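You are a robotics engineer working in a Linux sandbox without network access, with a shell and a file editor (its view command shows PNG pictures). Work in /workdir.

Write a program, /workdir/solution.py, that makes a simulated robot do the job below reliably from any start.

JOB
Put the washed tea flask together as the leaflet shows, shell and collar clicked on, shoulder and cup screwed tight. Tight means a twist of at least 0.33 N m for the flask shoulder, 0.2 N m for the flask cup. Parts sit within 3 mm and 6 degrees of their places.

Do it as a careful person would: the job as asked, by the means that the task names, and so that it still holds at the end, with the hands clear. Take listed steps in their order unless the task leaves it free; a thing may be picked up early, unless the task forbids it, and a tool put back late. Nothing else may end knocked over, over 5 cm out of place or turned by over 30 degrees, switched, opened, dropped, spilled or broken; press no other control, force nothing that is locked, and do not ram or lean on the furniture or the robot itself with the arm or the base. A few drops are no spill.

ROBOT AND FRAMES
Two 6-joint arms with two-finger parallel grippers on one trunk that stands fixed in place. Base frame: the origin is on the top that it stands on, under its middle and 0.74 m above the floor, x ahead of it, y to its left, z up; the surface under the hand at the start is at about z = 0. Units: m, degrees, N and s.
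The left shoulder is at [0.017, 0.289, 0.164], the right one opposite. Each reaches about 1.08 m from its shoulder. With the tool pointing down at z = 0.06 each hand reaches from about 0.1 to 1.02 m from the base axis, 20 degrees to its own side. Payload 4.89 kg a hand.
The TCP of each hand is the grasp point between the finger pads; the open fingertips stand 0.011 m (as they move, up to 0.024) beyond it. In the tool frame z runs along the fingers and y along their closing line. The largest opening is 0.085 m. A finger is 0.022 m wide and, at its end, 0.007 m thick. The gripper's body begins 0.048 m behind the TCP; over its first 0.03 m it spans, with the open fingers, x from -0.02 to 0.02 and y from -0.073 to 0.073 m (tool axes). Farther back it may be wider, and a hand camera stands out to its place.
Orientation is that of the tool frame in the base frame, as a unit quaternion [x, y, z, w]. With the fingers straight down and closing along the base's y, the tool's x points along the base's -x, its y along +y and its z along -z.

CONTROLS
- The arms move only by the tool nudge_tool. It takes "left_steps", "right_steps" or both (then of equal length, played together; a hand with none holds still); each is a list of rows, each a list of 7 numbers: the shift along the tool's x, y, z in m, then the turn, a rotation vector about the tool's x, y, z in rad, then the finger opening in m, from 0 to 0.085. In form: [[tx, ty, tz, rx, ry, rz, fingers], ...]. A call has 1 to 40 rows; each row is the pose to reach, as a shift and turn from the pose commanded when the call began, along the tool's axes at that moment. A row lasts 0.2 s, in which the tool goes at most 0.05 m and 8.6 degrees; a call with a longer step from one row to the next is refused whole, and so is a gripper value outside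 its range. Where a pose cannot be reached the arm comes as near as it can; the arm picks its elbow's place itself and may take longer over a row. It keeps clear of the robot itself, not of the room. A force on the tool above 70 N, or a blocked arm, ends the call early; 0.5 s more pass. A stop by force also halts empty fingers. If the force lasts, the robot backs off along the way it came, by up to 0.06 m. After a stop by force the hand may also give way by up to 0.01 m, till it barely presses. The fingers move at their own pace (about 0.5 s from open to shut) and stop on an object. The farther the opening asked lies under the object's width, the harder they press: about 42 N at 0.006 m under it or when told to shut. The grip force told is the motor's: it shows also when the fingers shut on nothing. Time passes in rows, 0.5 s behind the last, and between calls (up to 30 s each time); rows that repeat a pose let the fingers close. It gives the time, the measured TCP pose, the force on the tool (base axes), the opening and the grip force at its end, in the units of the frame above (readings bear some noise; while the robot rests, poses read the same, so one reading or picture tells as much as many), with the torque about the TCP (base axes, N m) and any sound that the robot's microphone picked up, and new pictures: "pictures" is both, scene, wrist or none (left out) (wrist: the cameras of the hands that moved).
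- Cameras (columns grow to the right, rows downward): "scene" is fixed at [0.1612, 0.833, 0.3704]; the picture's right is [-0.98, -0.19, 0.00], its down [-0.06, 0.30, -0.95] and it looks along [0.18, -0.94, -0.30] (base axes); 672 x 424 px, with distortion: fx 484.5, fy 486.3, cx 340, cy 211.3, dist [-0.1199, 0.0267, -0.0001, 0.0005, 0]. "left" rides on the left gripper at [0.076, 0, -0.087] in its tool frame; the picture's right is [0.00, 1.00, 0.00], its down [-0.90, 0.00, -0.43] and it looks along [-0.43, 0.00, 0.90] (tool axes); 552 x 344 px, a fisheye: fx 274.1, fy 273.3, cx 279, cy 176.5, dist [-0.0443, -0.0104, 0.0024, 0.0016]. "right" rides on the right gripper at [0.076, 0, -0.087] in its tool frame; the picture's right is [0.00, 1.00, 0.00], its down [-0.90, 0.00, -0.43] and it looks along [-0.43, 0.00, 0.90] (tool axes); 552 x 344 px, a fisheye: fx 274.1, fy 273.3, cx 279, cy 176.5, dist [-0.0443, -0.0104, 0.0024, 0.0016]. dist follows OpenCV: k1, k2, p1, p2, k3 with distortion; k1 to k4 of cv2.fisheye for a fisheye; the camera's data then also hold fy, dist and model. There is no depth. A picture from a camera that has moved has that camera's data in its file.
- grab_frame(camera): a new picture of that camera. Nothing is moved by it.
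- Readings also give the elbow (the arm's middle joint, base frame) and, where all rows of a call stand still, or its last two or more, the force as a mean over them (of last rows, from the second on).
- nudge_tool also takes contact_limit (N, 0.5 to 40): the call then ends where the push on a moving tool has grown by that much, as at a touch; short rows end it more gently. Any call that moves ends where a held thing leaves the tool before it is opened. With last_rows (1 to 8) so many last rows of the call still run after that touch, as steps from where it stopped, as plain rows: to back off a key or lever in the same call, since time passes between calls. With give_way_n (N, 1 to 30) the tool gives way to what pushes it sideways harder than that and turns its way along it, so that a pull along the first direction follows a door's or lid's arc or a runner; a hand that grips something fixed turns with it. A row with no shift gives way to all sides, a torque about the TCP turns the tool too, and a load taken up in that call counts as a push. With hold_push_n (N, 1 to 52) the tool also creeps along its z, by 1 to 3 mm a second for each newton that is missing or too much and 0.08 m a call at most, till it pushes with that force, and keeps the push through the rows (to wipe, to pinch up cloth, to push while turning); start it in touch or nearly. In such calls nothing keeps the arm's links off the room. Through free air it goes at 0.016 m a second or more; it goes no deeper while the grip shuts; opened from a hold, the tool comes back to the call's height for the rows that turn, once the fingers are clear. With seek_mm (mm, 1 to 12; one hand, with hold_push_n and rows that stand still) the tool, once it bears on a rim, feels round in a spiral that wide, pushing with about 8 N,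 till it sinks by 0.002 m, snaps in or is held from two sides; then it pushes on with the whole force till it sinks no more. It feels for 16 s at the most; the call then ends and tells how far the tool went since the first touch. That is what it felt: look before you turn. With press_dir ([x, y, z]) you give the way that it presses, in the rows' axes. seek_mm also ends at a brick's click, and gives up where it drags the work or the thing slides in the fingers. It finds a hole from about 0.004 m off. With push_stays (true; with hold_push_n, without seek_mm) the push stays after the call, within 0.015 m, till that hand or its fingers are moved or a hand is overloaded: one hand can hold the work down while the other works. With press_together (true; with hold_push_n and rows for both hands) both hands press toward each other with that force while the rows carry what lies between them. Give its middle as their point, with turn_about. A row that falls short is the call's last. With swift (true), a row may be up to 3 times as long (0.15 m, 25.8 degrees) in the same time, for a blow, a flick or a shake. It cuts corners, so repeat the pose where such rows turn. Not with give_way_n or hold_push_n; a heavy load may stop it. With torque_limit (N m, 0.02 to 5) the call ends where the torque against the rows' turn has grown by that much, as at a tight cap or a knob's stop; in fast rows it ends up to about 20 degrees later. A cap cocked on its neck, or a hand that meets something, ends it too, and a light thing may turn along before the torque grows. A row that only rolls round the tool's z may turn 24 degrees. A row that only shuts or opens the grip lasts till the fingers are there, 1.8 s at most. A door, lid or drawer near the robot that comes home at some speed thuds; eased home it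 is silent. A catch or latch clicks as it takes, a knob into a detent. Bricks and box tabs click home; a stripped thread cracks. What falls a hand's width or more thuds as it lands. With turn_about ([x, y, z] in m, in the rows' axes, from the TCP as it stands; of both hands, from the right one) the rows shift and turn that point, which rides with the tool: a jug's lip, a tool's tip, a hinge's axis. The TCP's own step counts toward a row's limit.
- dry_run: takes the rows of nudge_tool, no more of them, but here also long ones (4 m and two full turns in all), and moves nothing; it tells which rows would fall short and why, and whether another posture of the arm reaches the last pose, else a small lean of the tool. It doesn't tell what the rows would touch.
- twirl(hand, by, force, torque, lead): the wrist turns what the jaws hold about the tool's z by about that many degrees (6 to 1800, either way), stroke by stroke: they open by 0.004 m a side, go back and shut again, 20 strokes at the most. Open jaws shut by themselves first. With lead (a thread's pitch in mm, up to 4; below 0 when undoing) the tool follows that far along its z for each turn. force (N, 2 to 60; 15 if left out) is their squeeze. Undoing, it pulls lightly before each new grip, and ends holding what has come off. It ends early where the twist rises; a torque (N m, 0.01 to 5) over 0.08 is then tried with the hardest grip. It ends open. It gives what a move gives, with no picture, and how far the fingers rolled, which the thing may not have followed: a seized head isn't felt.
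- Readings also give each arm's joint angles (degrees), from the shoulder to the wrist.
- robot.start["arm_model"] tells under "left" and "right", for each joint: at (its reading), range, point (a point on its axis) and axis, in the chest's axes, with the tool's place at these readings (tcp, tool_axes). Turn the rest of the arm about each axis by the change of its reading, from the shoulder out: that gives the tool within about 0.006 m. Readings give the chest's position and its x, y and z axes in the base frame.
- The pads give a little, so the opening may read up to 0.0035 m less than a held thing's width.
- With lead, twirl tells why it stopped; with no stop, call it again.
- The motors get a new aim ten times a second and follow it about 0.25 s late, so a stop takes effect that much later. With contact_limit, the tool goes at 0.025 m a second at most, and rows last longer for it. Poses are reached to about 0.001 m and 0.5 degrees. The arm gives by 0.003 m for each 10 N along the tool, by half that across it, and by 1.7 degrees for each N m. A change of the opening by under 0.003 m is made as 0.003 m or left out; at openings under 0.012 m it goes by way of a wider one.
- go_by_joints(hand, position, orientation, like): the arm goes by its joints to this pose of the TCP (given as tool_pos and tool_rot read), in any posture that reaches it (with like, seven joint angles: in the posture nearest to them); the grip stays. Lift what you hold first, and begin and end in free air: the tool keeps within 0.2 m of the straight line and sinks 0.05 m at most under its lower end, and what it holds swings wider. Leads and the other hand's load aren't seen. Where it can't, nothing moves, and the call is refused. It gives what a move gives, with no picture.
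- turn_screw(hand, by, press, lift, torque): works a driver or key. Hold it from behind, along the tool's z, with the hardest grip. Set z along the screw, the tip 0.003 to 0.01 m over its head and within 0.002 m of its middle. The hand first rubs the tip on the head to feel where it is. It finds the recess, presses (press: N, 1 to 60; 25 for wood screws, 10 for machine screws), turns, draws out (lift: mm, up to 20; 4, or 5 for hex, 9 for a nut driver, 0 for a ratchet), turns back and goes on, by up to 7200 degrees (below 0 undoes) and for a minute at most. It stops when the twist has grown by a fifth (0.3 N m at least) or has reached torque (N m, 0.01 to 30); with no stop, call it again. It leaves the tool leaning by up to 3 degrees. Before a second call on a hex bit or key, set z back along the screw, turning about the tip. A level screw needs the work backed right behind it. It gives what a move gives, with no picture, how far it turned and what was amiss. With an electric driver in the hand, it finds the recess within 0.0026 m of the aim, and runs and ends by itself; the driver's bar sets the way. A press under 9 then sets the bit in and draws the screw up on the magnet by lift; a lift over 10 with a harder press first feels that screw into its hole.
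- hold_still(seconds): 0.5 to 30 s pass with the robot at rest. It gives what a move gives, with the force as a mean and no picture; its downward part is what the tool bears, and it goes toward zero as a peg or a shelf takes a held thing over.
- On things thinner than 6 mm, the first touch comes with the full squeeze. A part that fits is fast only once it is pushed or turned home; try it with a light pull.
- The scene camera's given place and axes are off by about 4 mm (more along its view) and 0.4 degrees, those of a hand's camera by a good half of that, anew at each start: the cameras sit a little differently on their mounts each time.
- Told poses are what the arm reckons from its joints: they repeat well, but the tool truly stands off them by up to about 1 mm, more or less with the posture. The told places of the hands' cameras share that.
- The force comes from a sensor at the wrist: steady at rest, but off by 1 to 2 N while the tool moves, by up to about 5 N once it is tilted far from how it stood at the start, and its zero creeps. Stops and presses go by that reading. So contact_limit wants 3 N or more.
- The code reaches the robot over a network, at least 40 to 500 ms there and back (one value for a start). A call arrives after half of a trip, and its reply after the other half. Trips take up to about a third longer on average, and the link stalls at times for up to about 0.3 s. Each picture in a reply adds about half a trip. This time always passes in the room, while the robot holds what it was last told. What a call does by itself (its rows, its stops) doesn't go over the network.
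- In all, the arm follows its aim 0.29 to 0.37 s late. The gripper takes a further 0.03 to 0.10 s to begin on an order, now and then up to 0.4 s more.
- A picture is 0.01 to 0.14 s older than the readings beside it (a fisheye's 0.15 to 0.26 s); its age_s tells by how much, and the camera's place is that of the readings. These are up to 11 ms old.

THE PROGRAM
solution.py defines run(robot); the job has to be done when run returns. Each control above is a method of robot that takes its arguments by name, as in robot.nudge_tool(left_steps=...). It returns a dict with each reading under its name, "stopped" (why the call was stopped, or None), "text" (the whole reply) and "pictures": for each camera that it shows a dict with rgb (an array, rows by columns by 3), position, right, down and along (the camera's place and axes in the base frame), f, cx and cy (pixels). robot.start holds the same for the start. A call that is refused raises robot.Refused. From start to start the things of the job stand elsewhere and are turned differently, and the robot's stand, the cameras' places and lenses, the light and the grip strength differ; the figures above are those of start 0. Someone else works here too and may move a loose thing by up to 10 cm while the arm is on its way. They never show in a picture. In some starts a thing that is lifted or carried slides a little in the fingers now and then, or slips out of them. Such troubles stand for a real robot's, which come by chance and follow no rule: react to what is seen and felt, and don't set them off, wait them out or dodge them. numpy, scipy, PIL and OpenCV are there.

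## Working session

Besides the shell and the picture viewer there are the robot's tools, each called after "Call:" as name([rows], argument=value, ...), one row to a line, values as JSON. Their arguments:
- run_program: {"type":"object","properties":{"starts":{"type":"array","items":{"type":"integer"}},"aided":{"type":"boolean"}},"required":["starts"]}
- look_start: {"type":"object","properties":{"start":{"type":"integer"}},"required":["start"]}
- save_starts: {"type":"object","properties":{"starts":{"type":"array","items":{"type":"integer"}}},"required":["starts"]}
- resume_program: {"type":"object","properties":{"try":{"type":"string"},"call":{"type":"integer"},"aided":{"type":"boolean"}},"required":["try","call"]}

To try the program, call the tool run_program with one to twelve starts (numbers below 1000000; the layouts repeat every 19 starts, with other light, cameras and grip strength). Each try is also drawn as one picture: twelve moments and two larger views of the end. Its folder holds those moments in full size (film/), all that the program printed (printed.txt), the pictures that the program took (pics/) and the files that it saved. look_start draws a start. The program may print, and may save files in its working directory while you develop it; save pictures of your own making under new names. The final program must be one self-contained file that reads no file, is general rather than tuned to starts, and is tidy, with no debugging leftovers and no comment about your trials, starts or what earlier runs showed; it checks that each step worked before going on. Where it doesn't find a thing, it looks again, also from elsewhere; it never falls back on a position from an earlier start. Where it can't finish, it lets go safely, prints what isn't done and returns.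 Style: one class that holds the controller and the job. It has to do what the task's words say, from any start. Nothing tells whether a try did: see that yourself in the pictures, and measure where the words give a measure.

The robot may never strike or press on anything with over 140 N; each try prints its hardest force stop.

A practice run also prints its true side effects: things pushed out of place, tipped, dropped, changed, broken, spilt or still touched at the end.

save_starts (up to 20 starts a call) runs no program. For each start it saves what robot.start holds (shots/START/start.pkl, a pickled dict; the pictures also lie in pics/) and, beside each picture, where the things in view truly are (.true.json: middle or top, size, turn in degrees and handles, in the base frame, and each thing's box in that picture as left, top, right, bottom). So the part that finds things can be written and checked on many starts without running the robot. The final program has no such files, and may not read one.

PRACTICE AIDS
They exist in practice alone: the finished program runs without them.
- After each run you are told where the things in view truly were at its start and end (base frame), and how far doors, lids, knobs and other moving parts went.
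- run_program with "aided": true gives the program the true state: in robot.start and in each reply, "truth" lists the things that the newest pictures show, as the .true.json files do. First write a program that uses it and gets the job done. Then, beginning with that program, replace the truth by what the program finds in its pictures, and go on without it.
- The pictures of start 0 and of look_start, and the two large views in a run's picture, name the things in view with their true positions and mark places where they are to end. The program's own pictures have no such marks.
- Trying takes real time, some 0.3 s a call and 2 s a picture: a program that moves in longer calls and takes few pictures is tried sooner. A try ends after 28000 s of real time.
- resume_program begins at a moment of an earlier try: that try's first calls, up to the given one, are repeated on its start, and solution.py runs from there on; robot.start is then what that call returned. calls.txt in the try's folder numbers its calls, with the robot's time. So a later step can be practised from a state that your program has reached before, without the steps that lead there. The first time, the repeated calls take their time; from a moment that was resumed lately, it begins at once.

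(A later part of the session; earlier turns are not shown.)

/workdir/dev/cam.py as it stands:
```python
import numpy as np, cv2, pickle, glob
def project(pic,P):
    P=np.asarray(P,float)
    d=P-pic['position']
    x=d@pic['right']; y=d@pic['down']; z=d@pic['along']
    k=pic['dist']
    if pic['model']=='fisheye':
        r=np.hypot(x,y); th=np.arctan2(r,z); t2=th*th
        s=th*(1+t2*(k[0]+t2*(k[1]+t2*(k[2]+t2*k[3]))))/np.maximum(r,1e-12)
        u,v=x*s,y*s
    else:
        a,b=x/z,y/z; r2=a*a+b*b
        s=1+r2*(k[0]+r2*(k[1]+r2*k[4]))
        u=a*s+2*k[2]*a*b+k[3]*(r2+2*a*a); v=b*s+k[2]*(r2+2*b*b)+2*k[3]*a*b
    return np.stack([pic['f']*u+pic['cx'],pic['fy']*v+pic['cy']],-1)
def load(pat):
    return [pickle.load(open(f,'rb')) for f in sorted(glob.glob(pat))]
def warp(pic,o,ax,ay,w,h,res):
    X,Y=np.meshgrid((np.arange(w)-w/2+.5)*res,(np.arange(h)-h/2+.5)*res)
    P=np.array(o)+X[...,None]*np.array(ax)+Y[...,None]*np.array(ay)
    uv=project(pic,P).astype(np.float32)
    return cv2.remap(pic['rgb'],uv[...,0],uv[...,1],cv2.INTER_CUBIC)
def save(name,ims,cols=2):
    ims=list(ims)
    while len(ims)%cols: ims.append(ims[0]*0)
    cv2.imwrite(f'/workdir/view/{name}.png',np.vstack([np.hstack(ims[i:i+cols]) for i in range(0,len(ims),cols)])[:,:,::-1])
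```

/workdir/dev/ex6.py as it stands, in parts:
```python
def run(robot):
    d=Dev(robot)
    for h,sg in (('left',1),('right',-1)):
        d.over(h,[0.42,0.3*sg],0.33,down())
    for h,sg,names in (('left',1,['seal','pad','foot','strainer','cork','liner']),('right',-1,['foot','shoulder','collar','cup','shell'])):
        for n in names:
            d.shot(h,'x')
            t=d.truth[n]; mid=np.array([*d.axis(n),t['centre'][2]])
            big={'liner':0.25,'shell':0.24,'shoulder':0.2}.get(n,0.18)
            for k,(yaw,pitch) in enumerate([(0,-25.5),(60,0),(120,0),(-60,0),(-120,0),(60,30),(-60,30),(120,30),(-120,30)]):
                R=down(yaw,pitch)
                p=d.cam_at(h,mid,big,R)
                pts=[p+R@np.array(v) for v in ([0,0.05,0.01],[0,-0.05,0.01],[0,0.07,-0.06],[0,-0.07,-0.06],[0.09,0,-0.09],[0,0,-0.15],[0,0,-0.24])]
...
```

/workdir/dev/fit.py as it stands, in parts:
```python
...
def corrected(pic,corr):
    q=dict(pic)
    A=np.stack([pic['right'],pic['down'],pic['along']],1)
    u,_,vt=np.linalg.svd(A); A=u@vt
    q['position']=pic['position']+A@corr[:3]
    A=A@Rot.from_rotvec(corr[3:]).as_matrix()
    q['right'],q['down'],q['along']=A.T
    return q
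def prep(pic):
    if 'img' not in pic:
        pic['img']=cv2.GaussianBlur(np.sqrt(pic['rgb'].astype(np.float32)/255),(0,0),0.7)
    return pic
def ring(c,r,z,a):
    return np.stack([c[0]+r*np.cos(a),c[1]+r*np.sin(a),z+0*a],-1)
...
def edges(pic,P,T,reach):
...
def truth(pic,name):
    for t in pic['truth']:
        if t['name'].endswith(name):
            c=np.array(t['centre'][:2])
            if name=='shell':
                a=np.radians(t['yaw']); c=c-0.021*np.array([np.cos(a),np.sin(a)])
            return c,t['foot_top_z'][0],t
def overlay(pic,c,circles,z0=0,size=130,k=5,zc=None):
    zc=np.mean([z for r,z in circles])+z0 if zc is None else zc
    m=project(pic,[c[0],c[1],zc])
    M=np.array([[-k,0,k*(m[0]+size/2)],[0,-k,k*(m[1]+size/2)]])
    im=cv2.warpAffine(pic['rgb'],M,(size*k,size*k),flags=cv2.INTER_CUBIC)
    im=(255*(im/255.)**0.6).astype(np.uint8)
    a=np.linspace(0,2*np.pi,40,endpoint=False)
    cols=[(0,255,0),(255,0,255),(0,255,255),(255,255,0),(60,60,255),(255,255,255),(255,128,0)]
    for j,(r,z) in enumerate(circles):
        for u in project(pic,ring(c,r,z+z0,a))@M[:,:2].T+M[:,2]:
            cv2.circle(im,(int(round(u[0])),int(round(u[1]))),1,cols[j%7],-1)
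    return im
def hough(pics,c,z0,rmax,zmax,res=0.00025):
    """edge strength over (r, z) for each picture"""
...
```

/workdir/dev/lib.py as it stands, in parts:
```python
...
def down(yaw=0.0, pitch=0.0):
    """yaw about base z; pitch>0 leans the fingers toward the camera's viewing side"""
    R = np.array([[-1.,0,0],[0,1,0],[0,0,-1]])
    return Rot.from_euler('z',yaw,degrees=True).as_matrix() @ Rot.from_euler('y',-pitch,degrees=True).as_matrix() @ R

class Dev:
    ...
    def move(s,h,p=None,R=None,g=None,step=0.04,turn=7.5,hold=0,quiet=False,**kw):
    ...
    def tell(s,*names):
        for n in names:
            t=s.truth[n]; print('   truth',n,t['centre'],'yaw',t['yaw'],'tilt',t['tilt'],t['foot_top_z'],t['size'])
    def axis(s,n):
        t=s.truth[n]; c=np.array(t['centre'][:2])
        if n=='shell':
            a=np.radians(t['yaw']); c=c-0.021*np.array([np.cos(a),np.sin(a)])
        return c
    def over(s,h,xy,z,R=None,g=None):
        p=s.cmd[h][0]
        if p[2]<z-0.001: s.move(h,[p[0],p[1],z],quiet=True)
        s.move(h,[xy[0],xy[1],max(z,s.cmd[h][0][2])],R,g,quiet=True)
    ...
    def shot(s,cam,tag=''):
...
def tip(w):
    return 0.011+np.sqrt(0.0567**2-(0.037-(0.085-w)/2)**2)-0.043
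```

View /workdir/view/a.png

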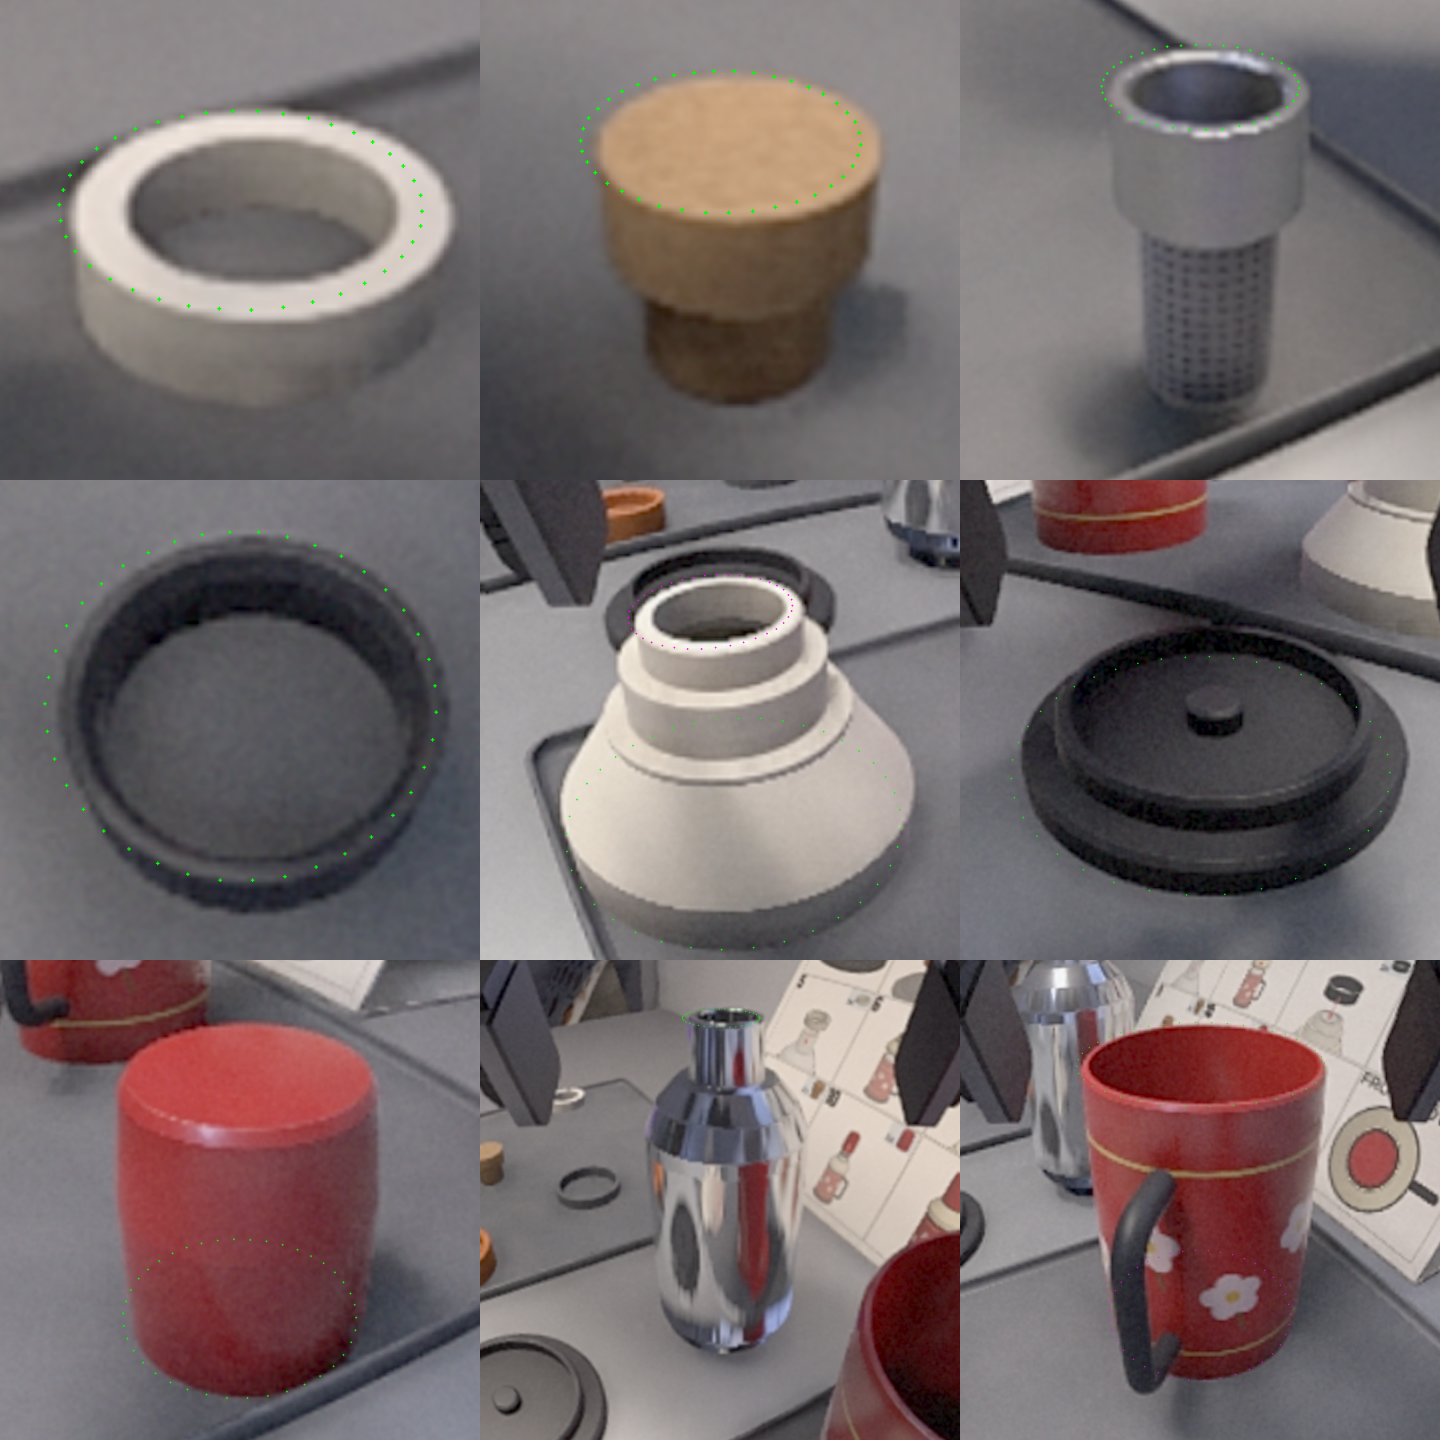

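```bash
cd /workdir; cat > dev/cal1.py <<'E'
import sys; sys.path.insert(0,'dev')
from fit import *
from scipy.optimize import least_squares
A=np.linspace(0,2*np.pi,60,endpoint=False); T=np.stack([-np.sin(A),np.cos(A),0*A],1)
def calib(h,items,x6):
    names=sorted({i[0] for i in items})
    pics={n:[prep(p) for p in load(f'runs/009_start6/shot*_{h}_{n}?.pkl')] for n in names}
    x=np.concatenate([x6]+[truth(pics[n][0],n)[0] for n in names]+[[i[1] for i in items]])
    x0=x.copy(); m=6+2*len(names)
    def pts(x,j):
        i=names.index(items[j][0]); return ring(x[6+2*i:8+2*i],x[m+j],items[j][2],A)
    pairs=[(j,p) for j,it in enumerate(items) for p in pics[it[0]]]
    for reach in (4,4,3,2,1.5,1.5):
        obs=[edges(corrected(p,x[:6]),pts(x,j),T,reach) for j,p in pairs]
        def res(x):
            return np.concatenate([((project(corrected(p,x[:6]),pts(x,j))-e)*nn).sum(1)*np.minimum(g/0.05,1) for (j,p),(e,nn,g) in zip(pairs,obs)]+[(x[m:]-x0[m:])*(1e3 if reach<3 else 1e5)])
        s=least_squares(res,x,loss='soft_l1',f_scale=0.1*reach,x_scale=1e-3); x=s.x
    print(h,'corr mm',np.round(x[:3]*1e3,2),'deg',np.round(np.degrees(x[3:6]),2),'med',np.median(np.abs(s.fun)))
    print(names,np.round((x-x0)[6:m]*1e3,2),np.round(x[m:]*1e3,2))
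    return x[:6]
C={'left':calib('left',[('seal',0.0232,0.016),('seal',0.0166,0.016),('cork',0.0165,0.035),('pad',0.028,0.024),('pad',0.0235,0.024)],[0.002,0,0,0,0,0]),
   'right':calib('right',[('shoulder',0.021,0.073),('shoulder',0.0167,0.073),('foot',0.007,0.019)],[0.0015,0,0,0,0,0])}
pickle.dump(C,open('dev/c6.pkl','wb'))
ims=[]
for h,n,rm,zm in (('left','seal',0.03,0.012),('left','pad',0.033,0.02),('left','cork',0.02,0.031),('left','strainer',0.02,0.062),('left','foot',0.058,0.019),('right','collar',0.03,0.016),('right','shoulder',0.055,0.069),('right','cup',0.035,0.069),('right','shell',0.05,0.135),('left','liner',0.04,0.185)):
    P=[corrected(prep(p),C[h]) for p in load(f'runs/009_start6/shot*_{h}_{n}?.pkl')]
    c,z0,t=truth(P[-1],n)
    r,z,o=hough(P,c,z0,rm,zm)
    o=np.mean(o,0); o=o-cv2.GaussianBlur(o,(0,0),8)
    from scipy.ndimage import maximum_filter
    pk=np.argwhere((o==maximum_filter(o,9))&(o>0.25*o.max()))
    pk=sorted(pk,key=lambda k:-o[tuple(k)])[:12]
    print(n,[(round(r[j]*1e3,2),round(z[i]*1e3,2),round(float(o[i,j]),2)) for i,j in pk].__repr__().replace('np.float64',''))
E
python3 dev/cal1.py
```

```text
left corr mm [0.3  0.61 9.08] deg [-0.2  0.5 -0.2] med 0.2170388399790654
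['cork', 'pad', 'seal'] [ 0.28 -0.44  0.55  0.3   0.85 -0.23] [21.8  15.67 15.89 27.01 21.01]
right corr mm [0.85 0.16 2.14] deg [-0.12  0.61  0.1 ] med 0.2837183097455261
['foot', 'shoulder'] [-1.8   0.79 -0.39 -0.46] [20.5  16.28  6.72]
seal [((15.5), (12.25), 0.44), ((21.75), (12.25), 0.43), ((17.25), (-3.0), 0.11)]
pad [((8.0), (9.5), 0.36), ((27.0), (20.0), 0.25), ((22.25), (17.25), 0.18), ((21.0), (10.75), 0.18), ((3.0), (21.75), 0.16), ((26.75), (0.5), 0.14), ((7.25), (4.0), 0.13), ((23.25), (7.75), 0.12), ((13.5), (23.5), 0.11), ((28.5), (6.25), 0.09)]
cork [((16.0), (31.0), 0.32), ((11.75), (2.75), 0.09), ((16.5), (19.25), 0.09)]
strainer [((12.75), (60.5), 0.23), ((15.25), (60.75), 0.21), ((3.0), (32.0), 0.13), ((14.75), (40.5), 0.13), ((9.0), (50.5), 0.13), ((9.0), (46.0), 0.13), ((7.75), (48.0), 0.12), ((11.75), (6.5), 0.09), ((3.0), (64.5), 0.09), ((16.25), (54.25), 0.09), ((16.75), (46.5), 0.08), ((15.25), (34.0), 0.07)]
foot [((52.25), (8.25), 0.47), ((38.25), (17.75), 0.27), ((7.75), (11.25), 0.24), ((37.0), (12.0), 0.2), ((39.75), (15.5), 0.19), ((38.25), (10.25), 0.19), ((42.25), (11.75), 0.19), ((51.75), (0.5), 0.18), ((52.25), (2.5), 0.18), ((6.25), (16.25), 0.17), ((3.0), (-1.75), 0.17), ((7.75), (17.0), 0.15)]
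collar [((21.0), (1.5), 0.18), ((24.25), (14.0), 0.13), ((23.0), (19.25), 0.13), ((25.5), (4.0), 0.12), ((23.5), (-3.0), 0.11), ((20.0), (11.25), 0.08), ((26.75), (9.25), 0.08), ((11.0), (19.75), 0.07), ((14.75), (13.25), 0.06)]
shoulder [((16.25), (69.0), 0.57), ((50.5), (17.0), 0.34), ((26.5), (58.25), 0.19), ((16.5), (56.0), 0.19), ((20.75), (68.75), 0.16), ((18.25), (51.5), 0.16), ((16.0), (58.0), 0.15)]
cup [((25.75), (69.0), 0.22), ((30.25), (3.0), 0.07), ((31.25), (41.5), 0.06), ((28.75), (55.5), 0.06), ((30.5), (46.0), 0.06), ((30.0), (48.75), 0.06), ((30.75), (44.25), 0.06), ((29.25), (52.5), 0.06)]
shell [((44.25), (134.5), 0.3), ((3.0), (25.0), 0.1), ((3.0), (82.0), 0.08)]
liner [((21.5), (157.25), 0.15), ((12.25), (183.25), 0.14), ((35.5), (134.75), 0.11), ((36.5), (30.25), 0.11), ((3.0), (185.5), 0.1), ((36.5), (128.25), 0.1), ((3.0), (178.5), 0.09), ((3.0), (133.25), 0.08), ((15.0), (154.25), 0.08), ((27.5), (178.75), 0.07), ((30.5), (161.5), 0.07), ((15.0), (182.25), 0.07)]
```

```bash
cd /workdir; cat > dev/cal2.py <<'E'
import sys; sys.path.insert(0,'dev')
from fit import *
from scipy.optimize import least_squares
A=np.linspace(0,2*np.pi,60,endpoint=False); T=np.stack([-np.sin(A),np.cos(A),0*A],1)
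def calib(h,items,x6,run,focal=False):
    names=sorted({i[0] for i in items})
    allp=[prep(p) for p in load(f'runs/{run}/shot*.pkl') if p['cam']==h]
    pics={}
    for n in names:
        pics[n]=[]
        c0=None
        for p in allp[::-1]:
            t=truth(p,n)
            if t is None: continue
            if c0 is None: c0=t[0]
            if np.abs(t[0]-c0).max()>0.0015: continue
            u=project(p,[*t[0],t[2]['foot_top_z'][1]])
            if 60<u[0]<490 and 30<u[1]<205 and np.linalg.norm(p['position'][:2]-t[0])<1.6*(p['position'][2]-t[2]['foot_top_z'][1]): pics[n].append(p)
    print({n:len(v) for n,v in pics.items()})
    x=np.concatenate([x6]+[truth(pics[n][0],n)[0] for n in names]+[[i[1] for i in items],[0,0]])
    x0=x.copy(); m=6+2*len(names)
    def pts(x,j):
        i=names.index(items[j][0]); return ring(x[6+2*i:8+2*i],x[m+j],items[j][2]+x[-2],A)
    def cor(p,x):
        q=corrected(p,x[:6]); q['f']=q['f']*(1+x[-1]); q['fy']=q['fy']*(1+x[-1]); return q
    pairs=[(j,p) for j,it in enumerate(items) for p in pics[it[0]]]
    for reach in (3,3,2,1.5,1.5):
        obs=[edges(cor(p,x),pts(x,j),T,reach) for j,p in pairs]
        def res(x):
            return np.concatenate([((project(cor(p,x),pts(x,j))-e)*nn).sum(1)*np.minimum(g/0.05,1) for (j,p),(e,nn,g) in zip(pairs,obs)]+[(x[m:-1]-x0[m:-1])*1e3,[x[-1]*(1 if focal else 1e6)]])
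        s=least_squares(res,x,loss='soft_l1',f_scale=0.1*reach,x_scale=1e-3,max_nfev=8); x=s.x
    print(h,'corr mm',np.round(x[:3]*1e3,2),'deg',np.round(np.degrees(x[3:6]),2),'med',np.median(np.abs(s.fun)))
    print(names,np.round((x-x0)[6:m]*1e3,2),np.round(x[m:]*1e3,2))
    return x[:6]
for focal in (False,True):
    calib('left',[('seal',0.022,0.016),('seal',0.016,0.016),('cork',0.016,0.035),('pad',0.027,0.024)],[0.000,0.0005,0.006,0,0.008,0],'009_start6',focal)
    calib('right',[('shoulder',0.0165,0.073),('cup',0.026,0.073),('shell',0.045,0.139)],[0.001,0,0.002,0,0.01,0],'009_start6',focal)
E
python3 dev/cal2.py
```

```text
{'cork': 15, 'pad': 17, 'seal': 16}
left corr mm [0.8  0.41 3.06] deg [-0.35  0.32 -0.04] med 0.1882175446964835
['cork', 'pad', 'seal'] [ 0.42 -0.39  0.67  0.15  0.94 -0.27] [22.55 16.14 16.41 27.94  0.75 -0.  ]
{'cup': 9, 'shell': 3, 'shoulder': 8}
right corr mm [ 2.1   0.67 -0.93] deg [0.1  0.22 0.11] med 0.18991710059707992
['cup', 'shell', 'shoulder'] [-1.01  0.46 -1.54  0.73 -0.73 -0.23] [16.56 26.1  43.88  0.14 -0.  ]
{'cork': 15, 'pad': 17, 'seal': 16}
left corr mm [0.84 0.39 3.38] deg [-0.35  0.31 -0.04] med 0.1857823343079456
['cork', 'pad', 'seal'] [ 0.41 -0.39  0.66  0.17  0.94 -0.27] [22.55 16.14 16.41 27.93  0.75 -1.12]
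{'cup': 9, 'shell': 3, 'shoulder': 8}
right corr mm [ 2.09  0.68 -0.55] deg [0.11 0.22 0.11] med 0.18655133086687983
['cup', 'shell', 'shoulder'] [-1.02  0.44 -1.54  0.72 -0.69 -0.23] [16.55 26.07 43.85  0.1  -0.88]
```

```bash
cd /workdir; cat > dev/prof.py <<'E'
import sys; sys.path.insert(0,'dev')
from fit import *
from scipy.optimize import least_squares
C={'left':np.r_[np.array([0.8,0.41,3.06])*1e-3,np.radians([-0.35,0.32,-0.04])],'right':np.r_[np.array([2.1,0.67,-0.93])*1e-3,np.radians([0.1,0.22,0.11])]}
OFF={'left':np.array([0.65,-0.15,0.75])*1e-3,'right':np.array([-1.0,0.3,0.14])*1e-3}
def side(p,c,z0,rm,zm,res):
    """picture warped on the upright plane through the axis that faces the camera"""
    v=c-p['position'][:2]; v/=np.linalg.norm(v)
    return warp(p,[c[0],c[1],z0+zm/2],[v[1],-v[0],0],[0,0,-1],int(2.3*rm/res),int(zm*1.3/res),res)
M={'seal':[(22.5,12),(16.15,12),(22.5,0),(16.15,0)],
'pad':[(28,20),(23.5,20),(23.5,9),(8.3,9),(28,0)],
'cork':[(16.4,31),(16.4,16),(12,0)],
'strainer':[(15.7,62),(12.7,62),(15.7,41),(11.5,0)],
'foot':[(54,0),(54,7),(43.5,10),(43,19),(40,19),(40,10),(7,19),(7,10)],
'collar':[(26,16),(23.5,16),(24.5,0),(21.3,0)],
'shoulder':[(16.5,69),(21,69),(21,58),(26.8,58),(26.8,44),(31.5,44),(51,16),(51,0)],
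'cup':[(26,69),(27.5,67),(30.5,42),(30.5,0)],
'shell':[(44,135),(47,135),(47,0),(47,113),(47,12)],
'liner':[(15.7,185),(12.7,185),(15.7,157),(22,157),(37,133),(37,30),(22,0)]}
if __name__=='__main__':
  ims=[]
  for h,n,size in (('left','pad',110),('left','cork',80),('left','strainer',120),('left','foot',190),('right','collar',95),('right','shoulder',170),('right','cup',150),('right','shell',240),('left','liner',250)):
    P=load(f'runs/009_start6/shot*_{h}_{n}[5678].pkl') or load(f'runs/009_start6/shot*_{h}_{n}[1-4].pkl')
    p=corrected(P[-1],C[h]); c,z0,t=truth(p,n)
    k=int(round(700/size))
    ims.append(cv2.resize(overlay(p,c+OFF[h][:2],np.array(M[n])*1e-3,z0+OFF[h][2],size,k,zc=t['centre'][2]),(640,640),interpolation=cv2.INTER_LINEAR))
  save('a',ims[:4],2); save('b',ims[4:8],2)
E
sed -i 's/,1,cols\[j%7\],-1)/,2,cols[j%7],-1)/' dev/fit.py; python3 dev/prof.py
```

```text
(no output)
```

View /workdir/view/a.png

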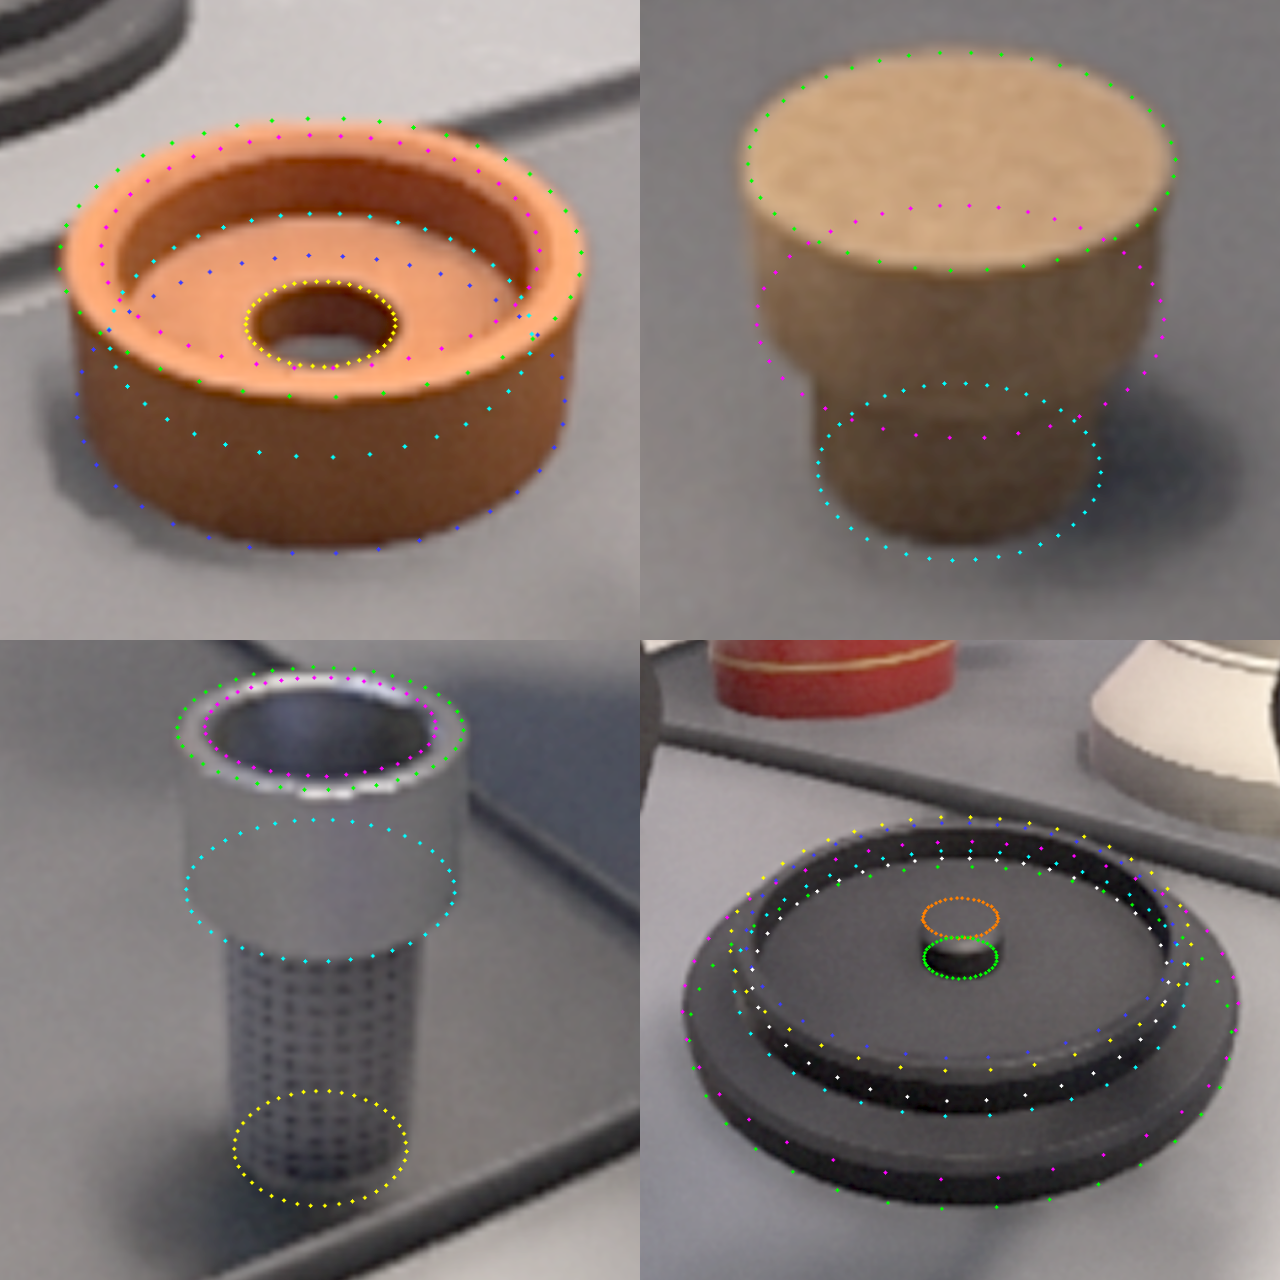

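View /workdir/view/b.png

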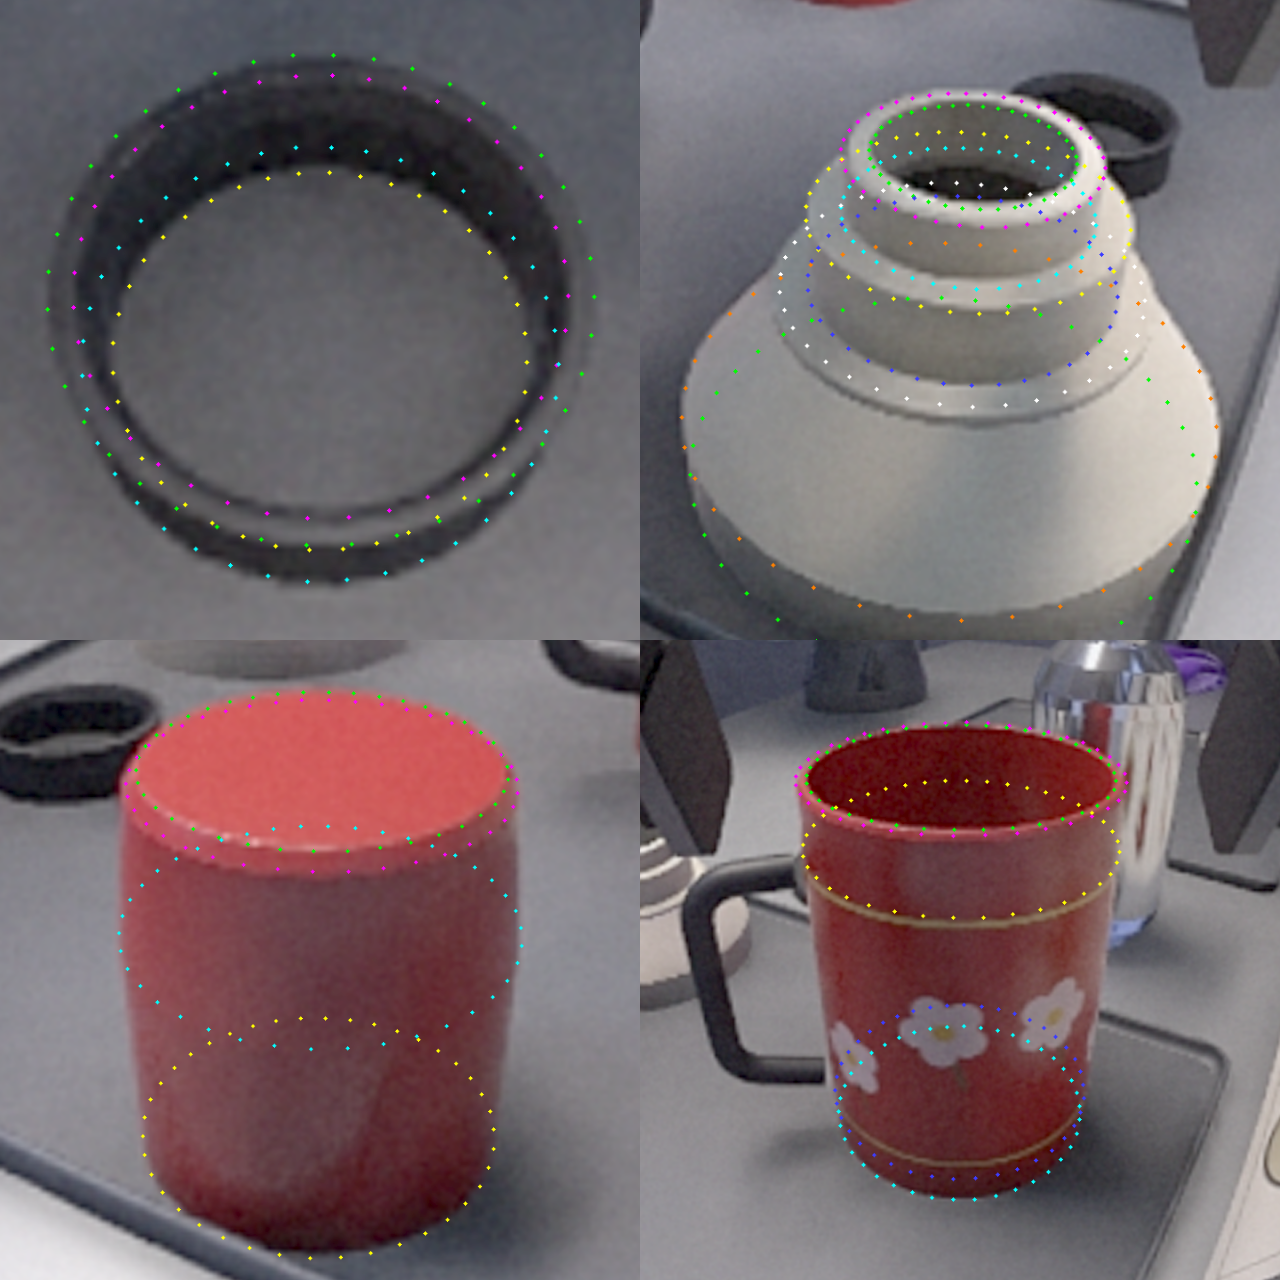

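```bash
cd /workdir; tail -12 runs/007_start5/calls.txt; cat > dev/ex7.py <<'E'
def run(robot):
    d=Dev(robot)
    h='left'
    d.shot(h,'a')
    f=d.axis('liner'); d.tell('liner','foot')
    c=d.axis('seal')
    off=np.array([0,-0.0172])
    d.over(h,c-off,0.28,g=0.02); d.z(h,0.08,quiet=True,hold=1); d.shot(h,'seal')
    d.z(h,0.05,quiet=True)
    d.z(h,0.016-0.005+tip(0.01),hold=1,step=0.005); d.shot(h,'seal'); d.move(h,g=0.0,hold=2); d.shot(h,'seal')
    d.z(h,0.26,hold=1); d.shot(h,'sealheld'); d.tell('seal','liner')
    off=d.axis('seal')-d.cmd[h][0][:2]; print(off)
    d.move(h,[*(f-off),0.26],hold=1); d.z(h,0.24,hold=1); d.shot(h,'sealover'); d.tell('seal','liner')
    d.z(h,0.22,contact_limit=3,step=0.001,hold=1); d.shot(h,'sealon'); d.tell('seal','liner')
    d.move(h,g=0.018,hold=2); d.z(h,0.26,hold=1); d.shot(h,'sealrel'); d.tell('seal','liner')
    d.move(h,[*f,0.26],g=0.036,hold=1)
    d.z(h,0.20,contact_limit=4,step=0.002,hold=1); d.shot(h,'sealpush'); d.tell('seal','liner')
    for k in range(4):
        rep=d.z(h,d.cmd[h][0][2]-0.002,hold=2)
    d.z(h,0.28,hold=1); d.shot(h,'sealrel'); d.tell('seal','liner')
E
cat dev/lib.py dev/ex7.py > solution.py
```

```text
82 116.4 s nudge_tool
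83 117.6 s nudge_tool
84 119.1 s nudge_tool
85 120.5 s nudge_tool
86 120.6 s grab_frame
87 122.8 s nudge_tool
88 124.9 s nudge_tool
89 125.1 s grab_frame
90 126.5 s nudge_tool
91 128.6 s nudge_tool
92 131.0 s nudge_tool
93 131.1 s grab_frame
```

Call:
resume_program(try="runs/007_start5", call=85, aided=true)

```text
start 5: the program ran to its end; ended at 157 s after 28 calls; force stops 0; side effects: none; picture: runs/010_start5/film.png
truly, at the start (base frame, m): flask foot middle [0.371, 0.005, 0.01], turned -110.0 degrees; liner pad middle [0.344, 0.129, 0.014], turned -19.0 degrees; flask liner middle [0.514, 0.124, 0.097], turned -58.0 degrees; neck seal middle [0.365, 0.263, 0.01], turned 24.0 degrees; tea strainer middle [0.479, 0.278, 0.035], turned -45.0 degrees; flask cork middle [0.417, 0.379, 0.02], turned 39.0 degrees; flask shell middle [0.442, -0.2, 0.072], turned -56.0 degrees; flask shoulder middle [0.277, -0.159, 0.039], turned -92.0 degrees; pouring collar middle [0.257, -0.273, 0.012], turned -92.0 degrees; flask cup middle [0.384, -0.353, 0.039], turned 104.0 degrees; grey draining tray middle [0.359, -0.248, 0.006], turned -92.0 degrees; grey draining tray middle [0.392, 0.254, 0.007], turned -90.0 degrees; tea flask leaflet middle [0.68, -0.008, 0.133], turned -89.0 degrees
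truly, at the end (base frame, m): flask foot middle [0.373, 0.006, 0.01], turned -110.0 degrees; flask liner middle [0.372, 0.005, 0.112], turned -59.0 degrees; neck seal middle [0.373, 0.005, 0.183], turned 24.0 degrees; tea strainer middle [0.479, 0.278, 0.035], turned -45.0 degrees; flask cork middle [0.417, 0.379, 0.02], turned 39.0 degrees; flask shell middle [0.365, 0.026, 0.078], turned 110.0 degrees; flask shoulder middle [0.277, -0.159, 0.039], turned -92.0 degrees; pouring collar middle [0.257, -0.273, 0.012], turned -92.0 degrees; flask cup middle [0.384, -0.353, 0.039], turned 104.0 degrees; grey draining tray middle [0.359, -0.248, 0.006], turned -92.0 degrees; tea flask leaflet middle [0.68, -0.008, 0.133], turned -89.0 degrees; grey draining tray middle [0.392, 0.254, 0.007], turned -90.0 degrees
0.372, 0.006, 0.112] yaw -58.0 tilt 0 [0.019, 0.204] [0.074, 0.074, 0.185]
t=139.3 left aim=[0.372  0.0232 0.22  ] at=[0.3718, 0.023, 0.2283] yaw=-0.0 F=[-0.4, 0.1, 0.8] M=[-0.01, -0.06, 0.0] w=0.0093 gf=41.3 | ["stopped in row 15 (left hand): the force on the tool changed by as much as was asked; the commanded pose now lies on the row's line, as far along as the tool got"]
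   truth seal [0.371, 0.006, 0.202] yaw 24.0 tilt 1 [0.196, 0.209] [0.043, 0.045, 0.012]
   truth liner [0.372, 0.006, 0.112] yaw -58.0 tilt 0 [0.019, 0.204] [0.074, 0.074, 0.185]
t=141.1 left aim=[0.3718 0.023  0.2283] at=[0.3718, 0.023, 0.2282] yaw=-0.0 F=[-0.7, 0.1, 0.3] M=[-0.02, -0.11, 0.0] w=0.018 gf=0.0 | []
t=142.2 left aim=[0.3718 0.023  0.26  ] at=[0.3716, 0.0232, 0.2595] yaw=-0.0 F=[-0.5, 0.2, -0.3] M=[-0.04, -0.08, -0.02] w=0.018 gf=0.1 | []
   truth seal [0.372, 0.005, 0.199] yaw 25.0 tilt 5 [0.19, 0.208] [0.043, 0.045, 0.012]
   truth liner [0.372, 0.006, 0.112] yaw -59.0 tilt 0 [0.019, 0.204] [0.074, 0.074, 0.185]
t=143.6 left aim=[0.372 0.006 0.26 ] at=[0.3722, 0.0063, 0.2594] yaw=-0.0 F=[-0.4, 0.4, -0.2] M=[-0.07, -0.05, -0.01] w=0.036 gf=0.0 | []
t=149.6 left aim=[0.372 0.006 0.2  ] at=[0.372, 0.0064, 0.2118] yaw=-0.0 F=[-0.4, -0.3, 0.7] M=[0.04, -0.05, 0.0] w=0.036 gf=0.1 | ["stopped in row 27 (left hand): the force on the tool changed by as much as was asked; the commanded pose now lies on the row's line, as far along as the tool got"]
   truth seal [0.372, 0.006, 0.183] yaw 24.0 tilt 0 [0.177, 0.189] [0.043, 0.045, 0.012]
   truth liner [0.372, 0.006, 0.112] yaw -59.0 tilt 0 [0.019, 0.204] [0.074, 0.074, 0.185]
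t=151.1 left aim=[0.372  0.0064 0.2098] at=[0.3721, 0.0063, 0.2117] yaw=-0.0 F=[-0.6, 0.0, 4.8] M=[0.03, -0.03, 0.0] w=0.036 gf=0.4 | []
t=152.5 left aim=[0.372  0.0064 0.2078] at=[0.3724, 0.006, 0.2116] yaw=-0.0 F=[-1.2, 0.3, 9.3] M=[0.07, -0.03, 0.0] w=0.0363 gf=0.9 | []
t=153.8 left aim=[0.372  0.0064 0.2058] at=[0.3725, 0.0056, 0.2113] yaw=-0.0 F=[-1.4, 0.7, 12.9] M=[0.09, 0.01, 0.01] w=0.0363 gf=1.6 | []
t=155.2 left aim=[0.372  0.0064 0.2038] at=[0.3723, 0.0056, 0.2112] yaw=-0.0 F=[-1.3, 0.9, 16.1] M=[0.07, 0.02, 0.0] w=0.0369 gf=1.9 | []
t=156.5 left aim=[0.372  0.0064 0.28  ] at=[0.372, 0.0063, 0.2803] yaw=-0.0 F=[-0.6, 0.5, -0.5] M=[-0.07, -0.09, -0.01] w=0.036 gf=0.1 | []
   truth seal [0.373, 0.005, 0.183] yaw 24.0 tilt 0 [0.177, 0.189] [0.043, 0.045, 0.012]
   truth liner [0.372, 0.005, 0.112] yaw -59.0 tilt 0 [0.019, 0.204] [0.074, 0.074, 0.185]
```

```bash
cd /workdir; tail -1 runs/010_start5/calls.txt; cat > dev/ex8.py <<'E'
def run(robot):
    d=Dev(robot)
    d.over('left',[0.42,0.3],0.33,down(),g=0.085)
    h='right'
    d.shot(h,'a')
    f=d.axis('liner'); d.tell('liner','foot')
    c=d.axis('shoulder')
    d.over(h,c,0.3,g=0.075); d.z(h,0.13,quiet=True,hold=1); d.shot(h,'sh')
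    d.z(h,0.004+0.047+tip(0.054),hold=1,step=0.02); d.move(h,g=0.0,hold=2); d.shot(h,'sh')
    d.z(h,0.29,hold=1); d.shot(h,'shheld'); d.tell('shoulder','liner')
    off=d.axis('shoulder')-d.cmd[h][0][:2]; print(off)
    Rz=Rot.from_euler('z',150,degrees=True).as_matrix()[:2,:2]
    d.move(h,[*(f-Rz@off),0.29],down(150),hold=1); d.shot(h,'shover'); d.z(h,0.24,hold=1); d.shot(h,'shover'); d.tell('shoulder','liner')
    d.z(h,0.19,contact_limit=3,step=0.002,hold=1); d.shot(h,'shon'); d.tell('shoulder','liner','shell')
    for k in range(10):
        rep=d.move(h,R=down(150-30*(k+1)),hold_push_n=6,hold=2,turn=6)
        if k%3==0: d.shot(h,'turn'); d.tell('shoulder','shell','foot')
        if abs(rep[h+'_torque'][2])>0.3: break
    d.shot(h,'turn'); d.tell('shoulder','shell','foot')
E
cat dev/lib.py dev/ex8.py > solution.py
```

```text
113 156.6 s grab_frame
```

Call:
resume_program(try="runs/010_start5", call=113, aided=true)

```text
start 5: the program crashed; ended at 204 s after 30 calls; force stops 0; side effects: teaflask shoulder is still touched; picture: runs/011_start5/film.png
truly, at the start (base frame, m): flask foot middle [0.371, 0.005, 0.01], turned -110.0 degrees; liner pad middle [0.344, 0.129, 0.014], turned -19.0 degrees; flask liner middle [0.514, 0.124, 0.097], turned -58.0 degrees; neck seal middle [0.365, 0.263, 0.01], turned 24.0 degrees; tea strainer middle [0.479, 0.278, 0.035], turned -45.0 degrees; flask cork middle [0.417, 0.379, 0.02], turned 39.0 degrees; flask shell middle [0.442, -0.2, 0.072], turned -56.0 degrees; flask shoulder middle [0.277, -0.159, 0.039], turned -92.0 degrees; pouring collar middle [0.257, -0.273, 0.012], turned -92.0 degrees; flask cup middle [0.384, -0.353, 0.039], turned 104.0 degrees; grey draining tray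 middle [0.359, -0.248, 0.006], turned -92.0 degrees; grey draining tray middle [0.392, 0.254, 0.007], turned -90.0 degrees; tea flask leaflet middle [0.68, -0.008, 0.133], turned -89.0 degrees
truly, at the end (base frame, m): flask foot middle [0.374, 0.004, 0.01], turned -114.0 degrees; flask liner middle [0.373, 0.003, 0.112], turned -63.0 degrees; neck seal middle [0.373, 0.003, 0.183], turned 20.0 degrees; tea strainer middle [0.479, 0.278, 0.035], turned -45.0 degrees; flask cork middle [0.417, 0.379, 0.02], turned 39.0 degrees; flask shell middle [0.368, 0.024, 0.078], turned 105.0 degrees; flask shoulder middle [0.374, 0.003, 0.175], turned 131.0 degrees; pouring collar middle [0.257, -0.273, 0.012], turned -92.0 degrees; flask cup middle [0.384, -0.353, 0.039], turned 104.0 degrees; tea flask leaflet middle [0.68, -0.008, 0.133], turned -89.0 degrees; grey draining tray middle [0.392, 0.254, 0.007], turned -90.0 degrees; grey draining tray middle [0.359, -0.248, 0.006], turned -92.0 degrees
0.6, -1.4, 5.6] M=[0.07, 0.08, 0.08] w=0.0539 gf=41.3 | []
t=188.4 right aim=[0.3724 0.0045 0.2103] at=[0.3725, 0.0046, 0.21] yaw=59.8 F=[-0.8, -0.5, 5.3] M=[-0.11, -0.14, 0.06] w=0.0539 gf=41.7 | []
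t=190.7 right aim=[0.3725 0.0046 0.21  ] at=[0.3724, 0.0052, 0.2096] yaw=30.0 F=[-0.6, 0.1, 5.3] M=[-0.07, 0.09, 0.08] w=0.0539 gf=41.7 | []
   truth shoulder [0.373, 0.005, 0.176] yaw -63.0 tilt 0 [0.142, 0.211] [0.102, 0.102, 0.069]
   truth shell [0.366, 0.025, 0.078] yaw 109.0 tilt 0 [0.01, 0.145] [0.136, 0.094, 0.135]
   truth foot [0.373, 0.005, 0.01] yaw -110.0 tilt 0 [0.0, 0.019] [0.108, 0.108, 0.019]
t=193.3 right aim=[0.3724 0.0052 0.2096] at=[0.3728, 0.0055, 0.2094] yaw=0.2 F=[-1.9, 1.5, 5.7] M=[-0.05, 0.06, 0.04] w=0.0539 gf=41.5 | []
t=195.6 right aim=[0.3728 0.0055 0.2094] at=[0.3729, 0.0054, 0.2091] yaw=-30.4 F=[-0.4, 1.4, 6.0] M=[0.04, 0.09, 0.05] w=0.0539 gf=42.0 | []
t=197.8 right aim=[0.3729 0.0054 0.2091] at=[0.3734, 0.0054, 0.2088] yaw=-59.6 F=[1.4, 0.6, 7.4] M=[-0.16, 0.22, 0.05] w=0.0539 gf=41.5 | []
   truth shoulder [0.374, 0.005, 0.175] yaw -152.0 tilt 0 [0.141, 0.21] [0.102, 0.102, 0.069]
   truth shell [0.368, 0.025, 0.078] yaw 107.0 tilt 0 [0.01, 0.145] [0.136, 0.094, 0.135]
   truth foot [0.374, 0.005, 0.01] yaw -112.0 tilt 0 [0.0, 0.019] [0.108, 0.108, 0.019]
t=200.3 right aim=[0.3734 0.0054 0.2088] at=[0.3733, 0.0051, 0.2086] yaw=-90.3 F=[1.8, -1.0, 4.6] M=[-0.06, 0.17, 0.05] w=0.0539 gf=41.6 | []
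t=202.4 right aim=[0.3733 0.0051 0.2086] at=[0.3732, 0.0049, 0.2083] yaw=-119.9 F=[2.0, -1.5, 4.7] M=[-0.09, 0.15, 0.03] w=0.0539 gf=41.9 | []
t=204.0 right aim=[0.3732 0.0049 0.2083] at=[0.374, 0.0038, 0.2077] yaw=-136.5 F=[2.1, 0.0, 4.5] M=[-0.09, -0.01, 0.08] w=0.0539 gf=40.9 | ['right hand out of reach, approached as far as the arm can: row 4 (row 4: joint 6 at its end (1 is at the shoulder); short by 0.0 m and 3.0 degrees)']
Traceback (most recent call last):
  File "solution.py", line 101, in run
    rep=d.move(h,R=down(150-30*(k+1)),hold_push_n=6,hold=2,turn=6)
  File "solution.py", line 48, in move
    if short or 'passed its limit' in rep['text']: raise RuntimeError('short or force stop')
                                                   ^^^^^^^^^^^^^^^^^^^^^^^^^^^^^^^^^^^^^^^^^
RuntimeError: short or force stop
```

```bash
cd /workdir; head -22 runs/011_start5/printed.txt | cut -c1-170; tail -3 runs/011_start5/calls.txt;  python3 - <<'E'
import sys; sys.path.insert(0,'dev')
from cam import *
f=lambda p:cv2.resize(p['rgb'][::-1,::-1][0:344,101:445],None,fx=1.05,fy=1.05,interpolation=cv2.INTER_CUBIC)
P=load(f'runs/010_start5/shot*.pkl'); Q=load(f'runs/011_start5/shot*.pkl')
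save('a',[f(p) for p in [P[1],P[4],P[5],P[6],P[7],P[9],Q[1],Q[3],Q[4],Q[5],Q[6],Q[-1]]],4)
E
```

```text
   truth liner [0.372, 0.005, 0.112] yaw -59.0 tilt 0 [0.019, 0.204] [0.074, 0.074, 0.185]
   truth foot [0.373, 0.006, 0.01] yaw -110.0 tilt 0 [0.0, 0.019] [0.108, 0.108, 0.019]
t=166.3 right aim=[ 0.277  -0.159   0.0715] at=[0.2765, -0.1584, 0.0716] yaw=0.0 F=[0.3, 0.3, 1.1] M=[-0.03, 0.04, 0.02] w=0.0753 gf=0.1 | []
t=167.8 right aim=[ 0.277  -0.159   0.0715] at=[0.2765, -0.1585, 0.072] yaw=0.0 F=[0.6, 0.4, 0.9] M=[-0.05, 0.08, 0.01] w=0.0539 gf=41.8 | []
t=170.2 right aim=[ 0.277 -0.159  0.29 ] at=[0.2768, -0.1591, 0.2893] yaw=0.0 F=[0.7, 0.0, 0.0] M=[0.0, 0.1, 0.01] w=0.0539 gf=41.1 | []
   truth shoulder [0.278, -0.159, 0.256] yaw -92.0 tilt 0 [0.221, 0.291] [0.102, 0.102, 0.069]
   truth liner [0.372, 0.005, 0.112] yaw -59.0 tilt 0 [0.019, 0.204] [0.074, 0.074, 0.185]
[0.001 0.   ]
t=175.5 right aim=[0.3729 0.0045 0.29  ] at=[0.3727, 0.0045, 0.2898] yaw=150.0 F=[0.4, -0.1, 0.5] M=[0.02, 0.05, 0.0] w=0.0539 gf=41.6 | []
t=177.1 right aim=[0.3729 0.0045 0.24  ] at=[0.3729, 0.0047, 0.2398] yaw=150.0 F=[0.6, 0.5, 0.7] M=[-0.07, 0.09, 0.02] w=0.0539 gf=41.9 | []
   truth shoulder [0.372, 0.005, 0.207] yaw 58.0 tilt 0 [0.172, 0.241] [0.102, 0.102, 0.069]
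   truth liner [0.372, 0.005, 0.112] yaw -59.0 tilt 0 [0.019, 0.204] [0.074, 0.074, 0.185]
t=181.2 right aim=[0.3729 0.0045 0.19  ] at=[0.3729, 0.0047, 0.2109] yaw=150.0 F=[0.2, -0.5, 1.1] M=[0.01, 0.07, 0.02] w=0.0539 gf=41.7 | ["stopped in row 16 (right hand)
   truth shoulder [0.373, 0.005, 0.178] yaw 58.0 tilt 0 [0.143, 0.212] [0.102, 0.102, 0.069]
   truth liner [0.372, 0.005, 0.112] yaw -59.0 tilt 0 [0.019, 0.204] [0.074, 0.074, 0.185]
   truth shell [0.365, 0.025, 0.078] yaw 110.0 tilt 0 [0.01, 0.145] [0.136, 0.094, 0.135]
t=183.5 right aim=[0.3729 0.0047 0.2109] at=[0.3728, 0.0045, 0.2105] yaw=120.2 F=[-0.6, -0.3, 5.7] M=[-0.05, 0.13, 0.09] w=0.0539 gf=42.3 | []
   truth shoulder [0.373, 0.005, 0.177] yaw 28.0 tilt 0 [0.143, 0.212] [0.102, 0.102, 0.069]
   truth shell [0.365, 0.025, 0.078] yaw 110.0 tilt 0 [0.01, 0.145] [0.136, 0.094, 0.135]
   truth foot [0.373, 0.005, 0.01] yaw -110.0 tilt 0 [0.0, 0.019] [0.108, 0.108, 0.019]
t=186.1 right aim=[0.3728 0.0045 0.2105] at=[0.3724, 0.0045, 0.2103] yaw=90.1 F=[-0.6, -1.4, 5.6] M=[0.07, 0.08, 0.08] w=0.0539 gf=41.3 | []
t=188.4 right aim=[0.3724 0.0045 0.2103] at=[0.3725, 0.0046, 0.21] yaw=59.8 F=[-0.8, -0.5, 5.3] M=[-0.11, -0.14, 0.06] w=0.0539 gf=41.7 | []
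141 200.3 s nudge_tool
142 202.4 s nudge_tool
143 204.0 s nudge_tool
```

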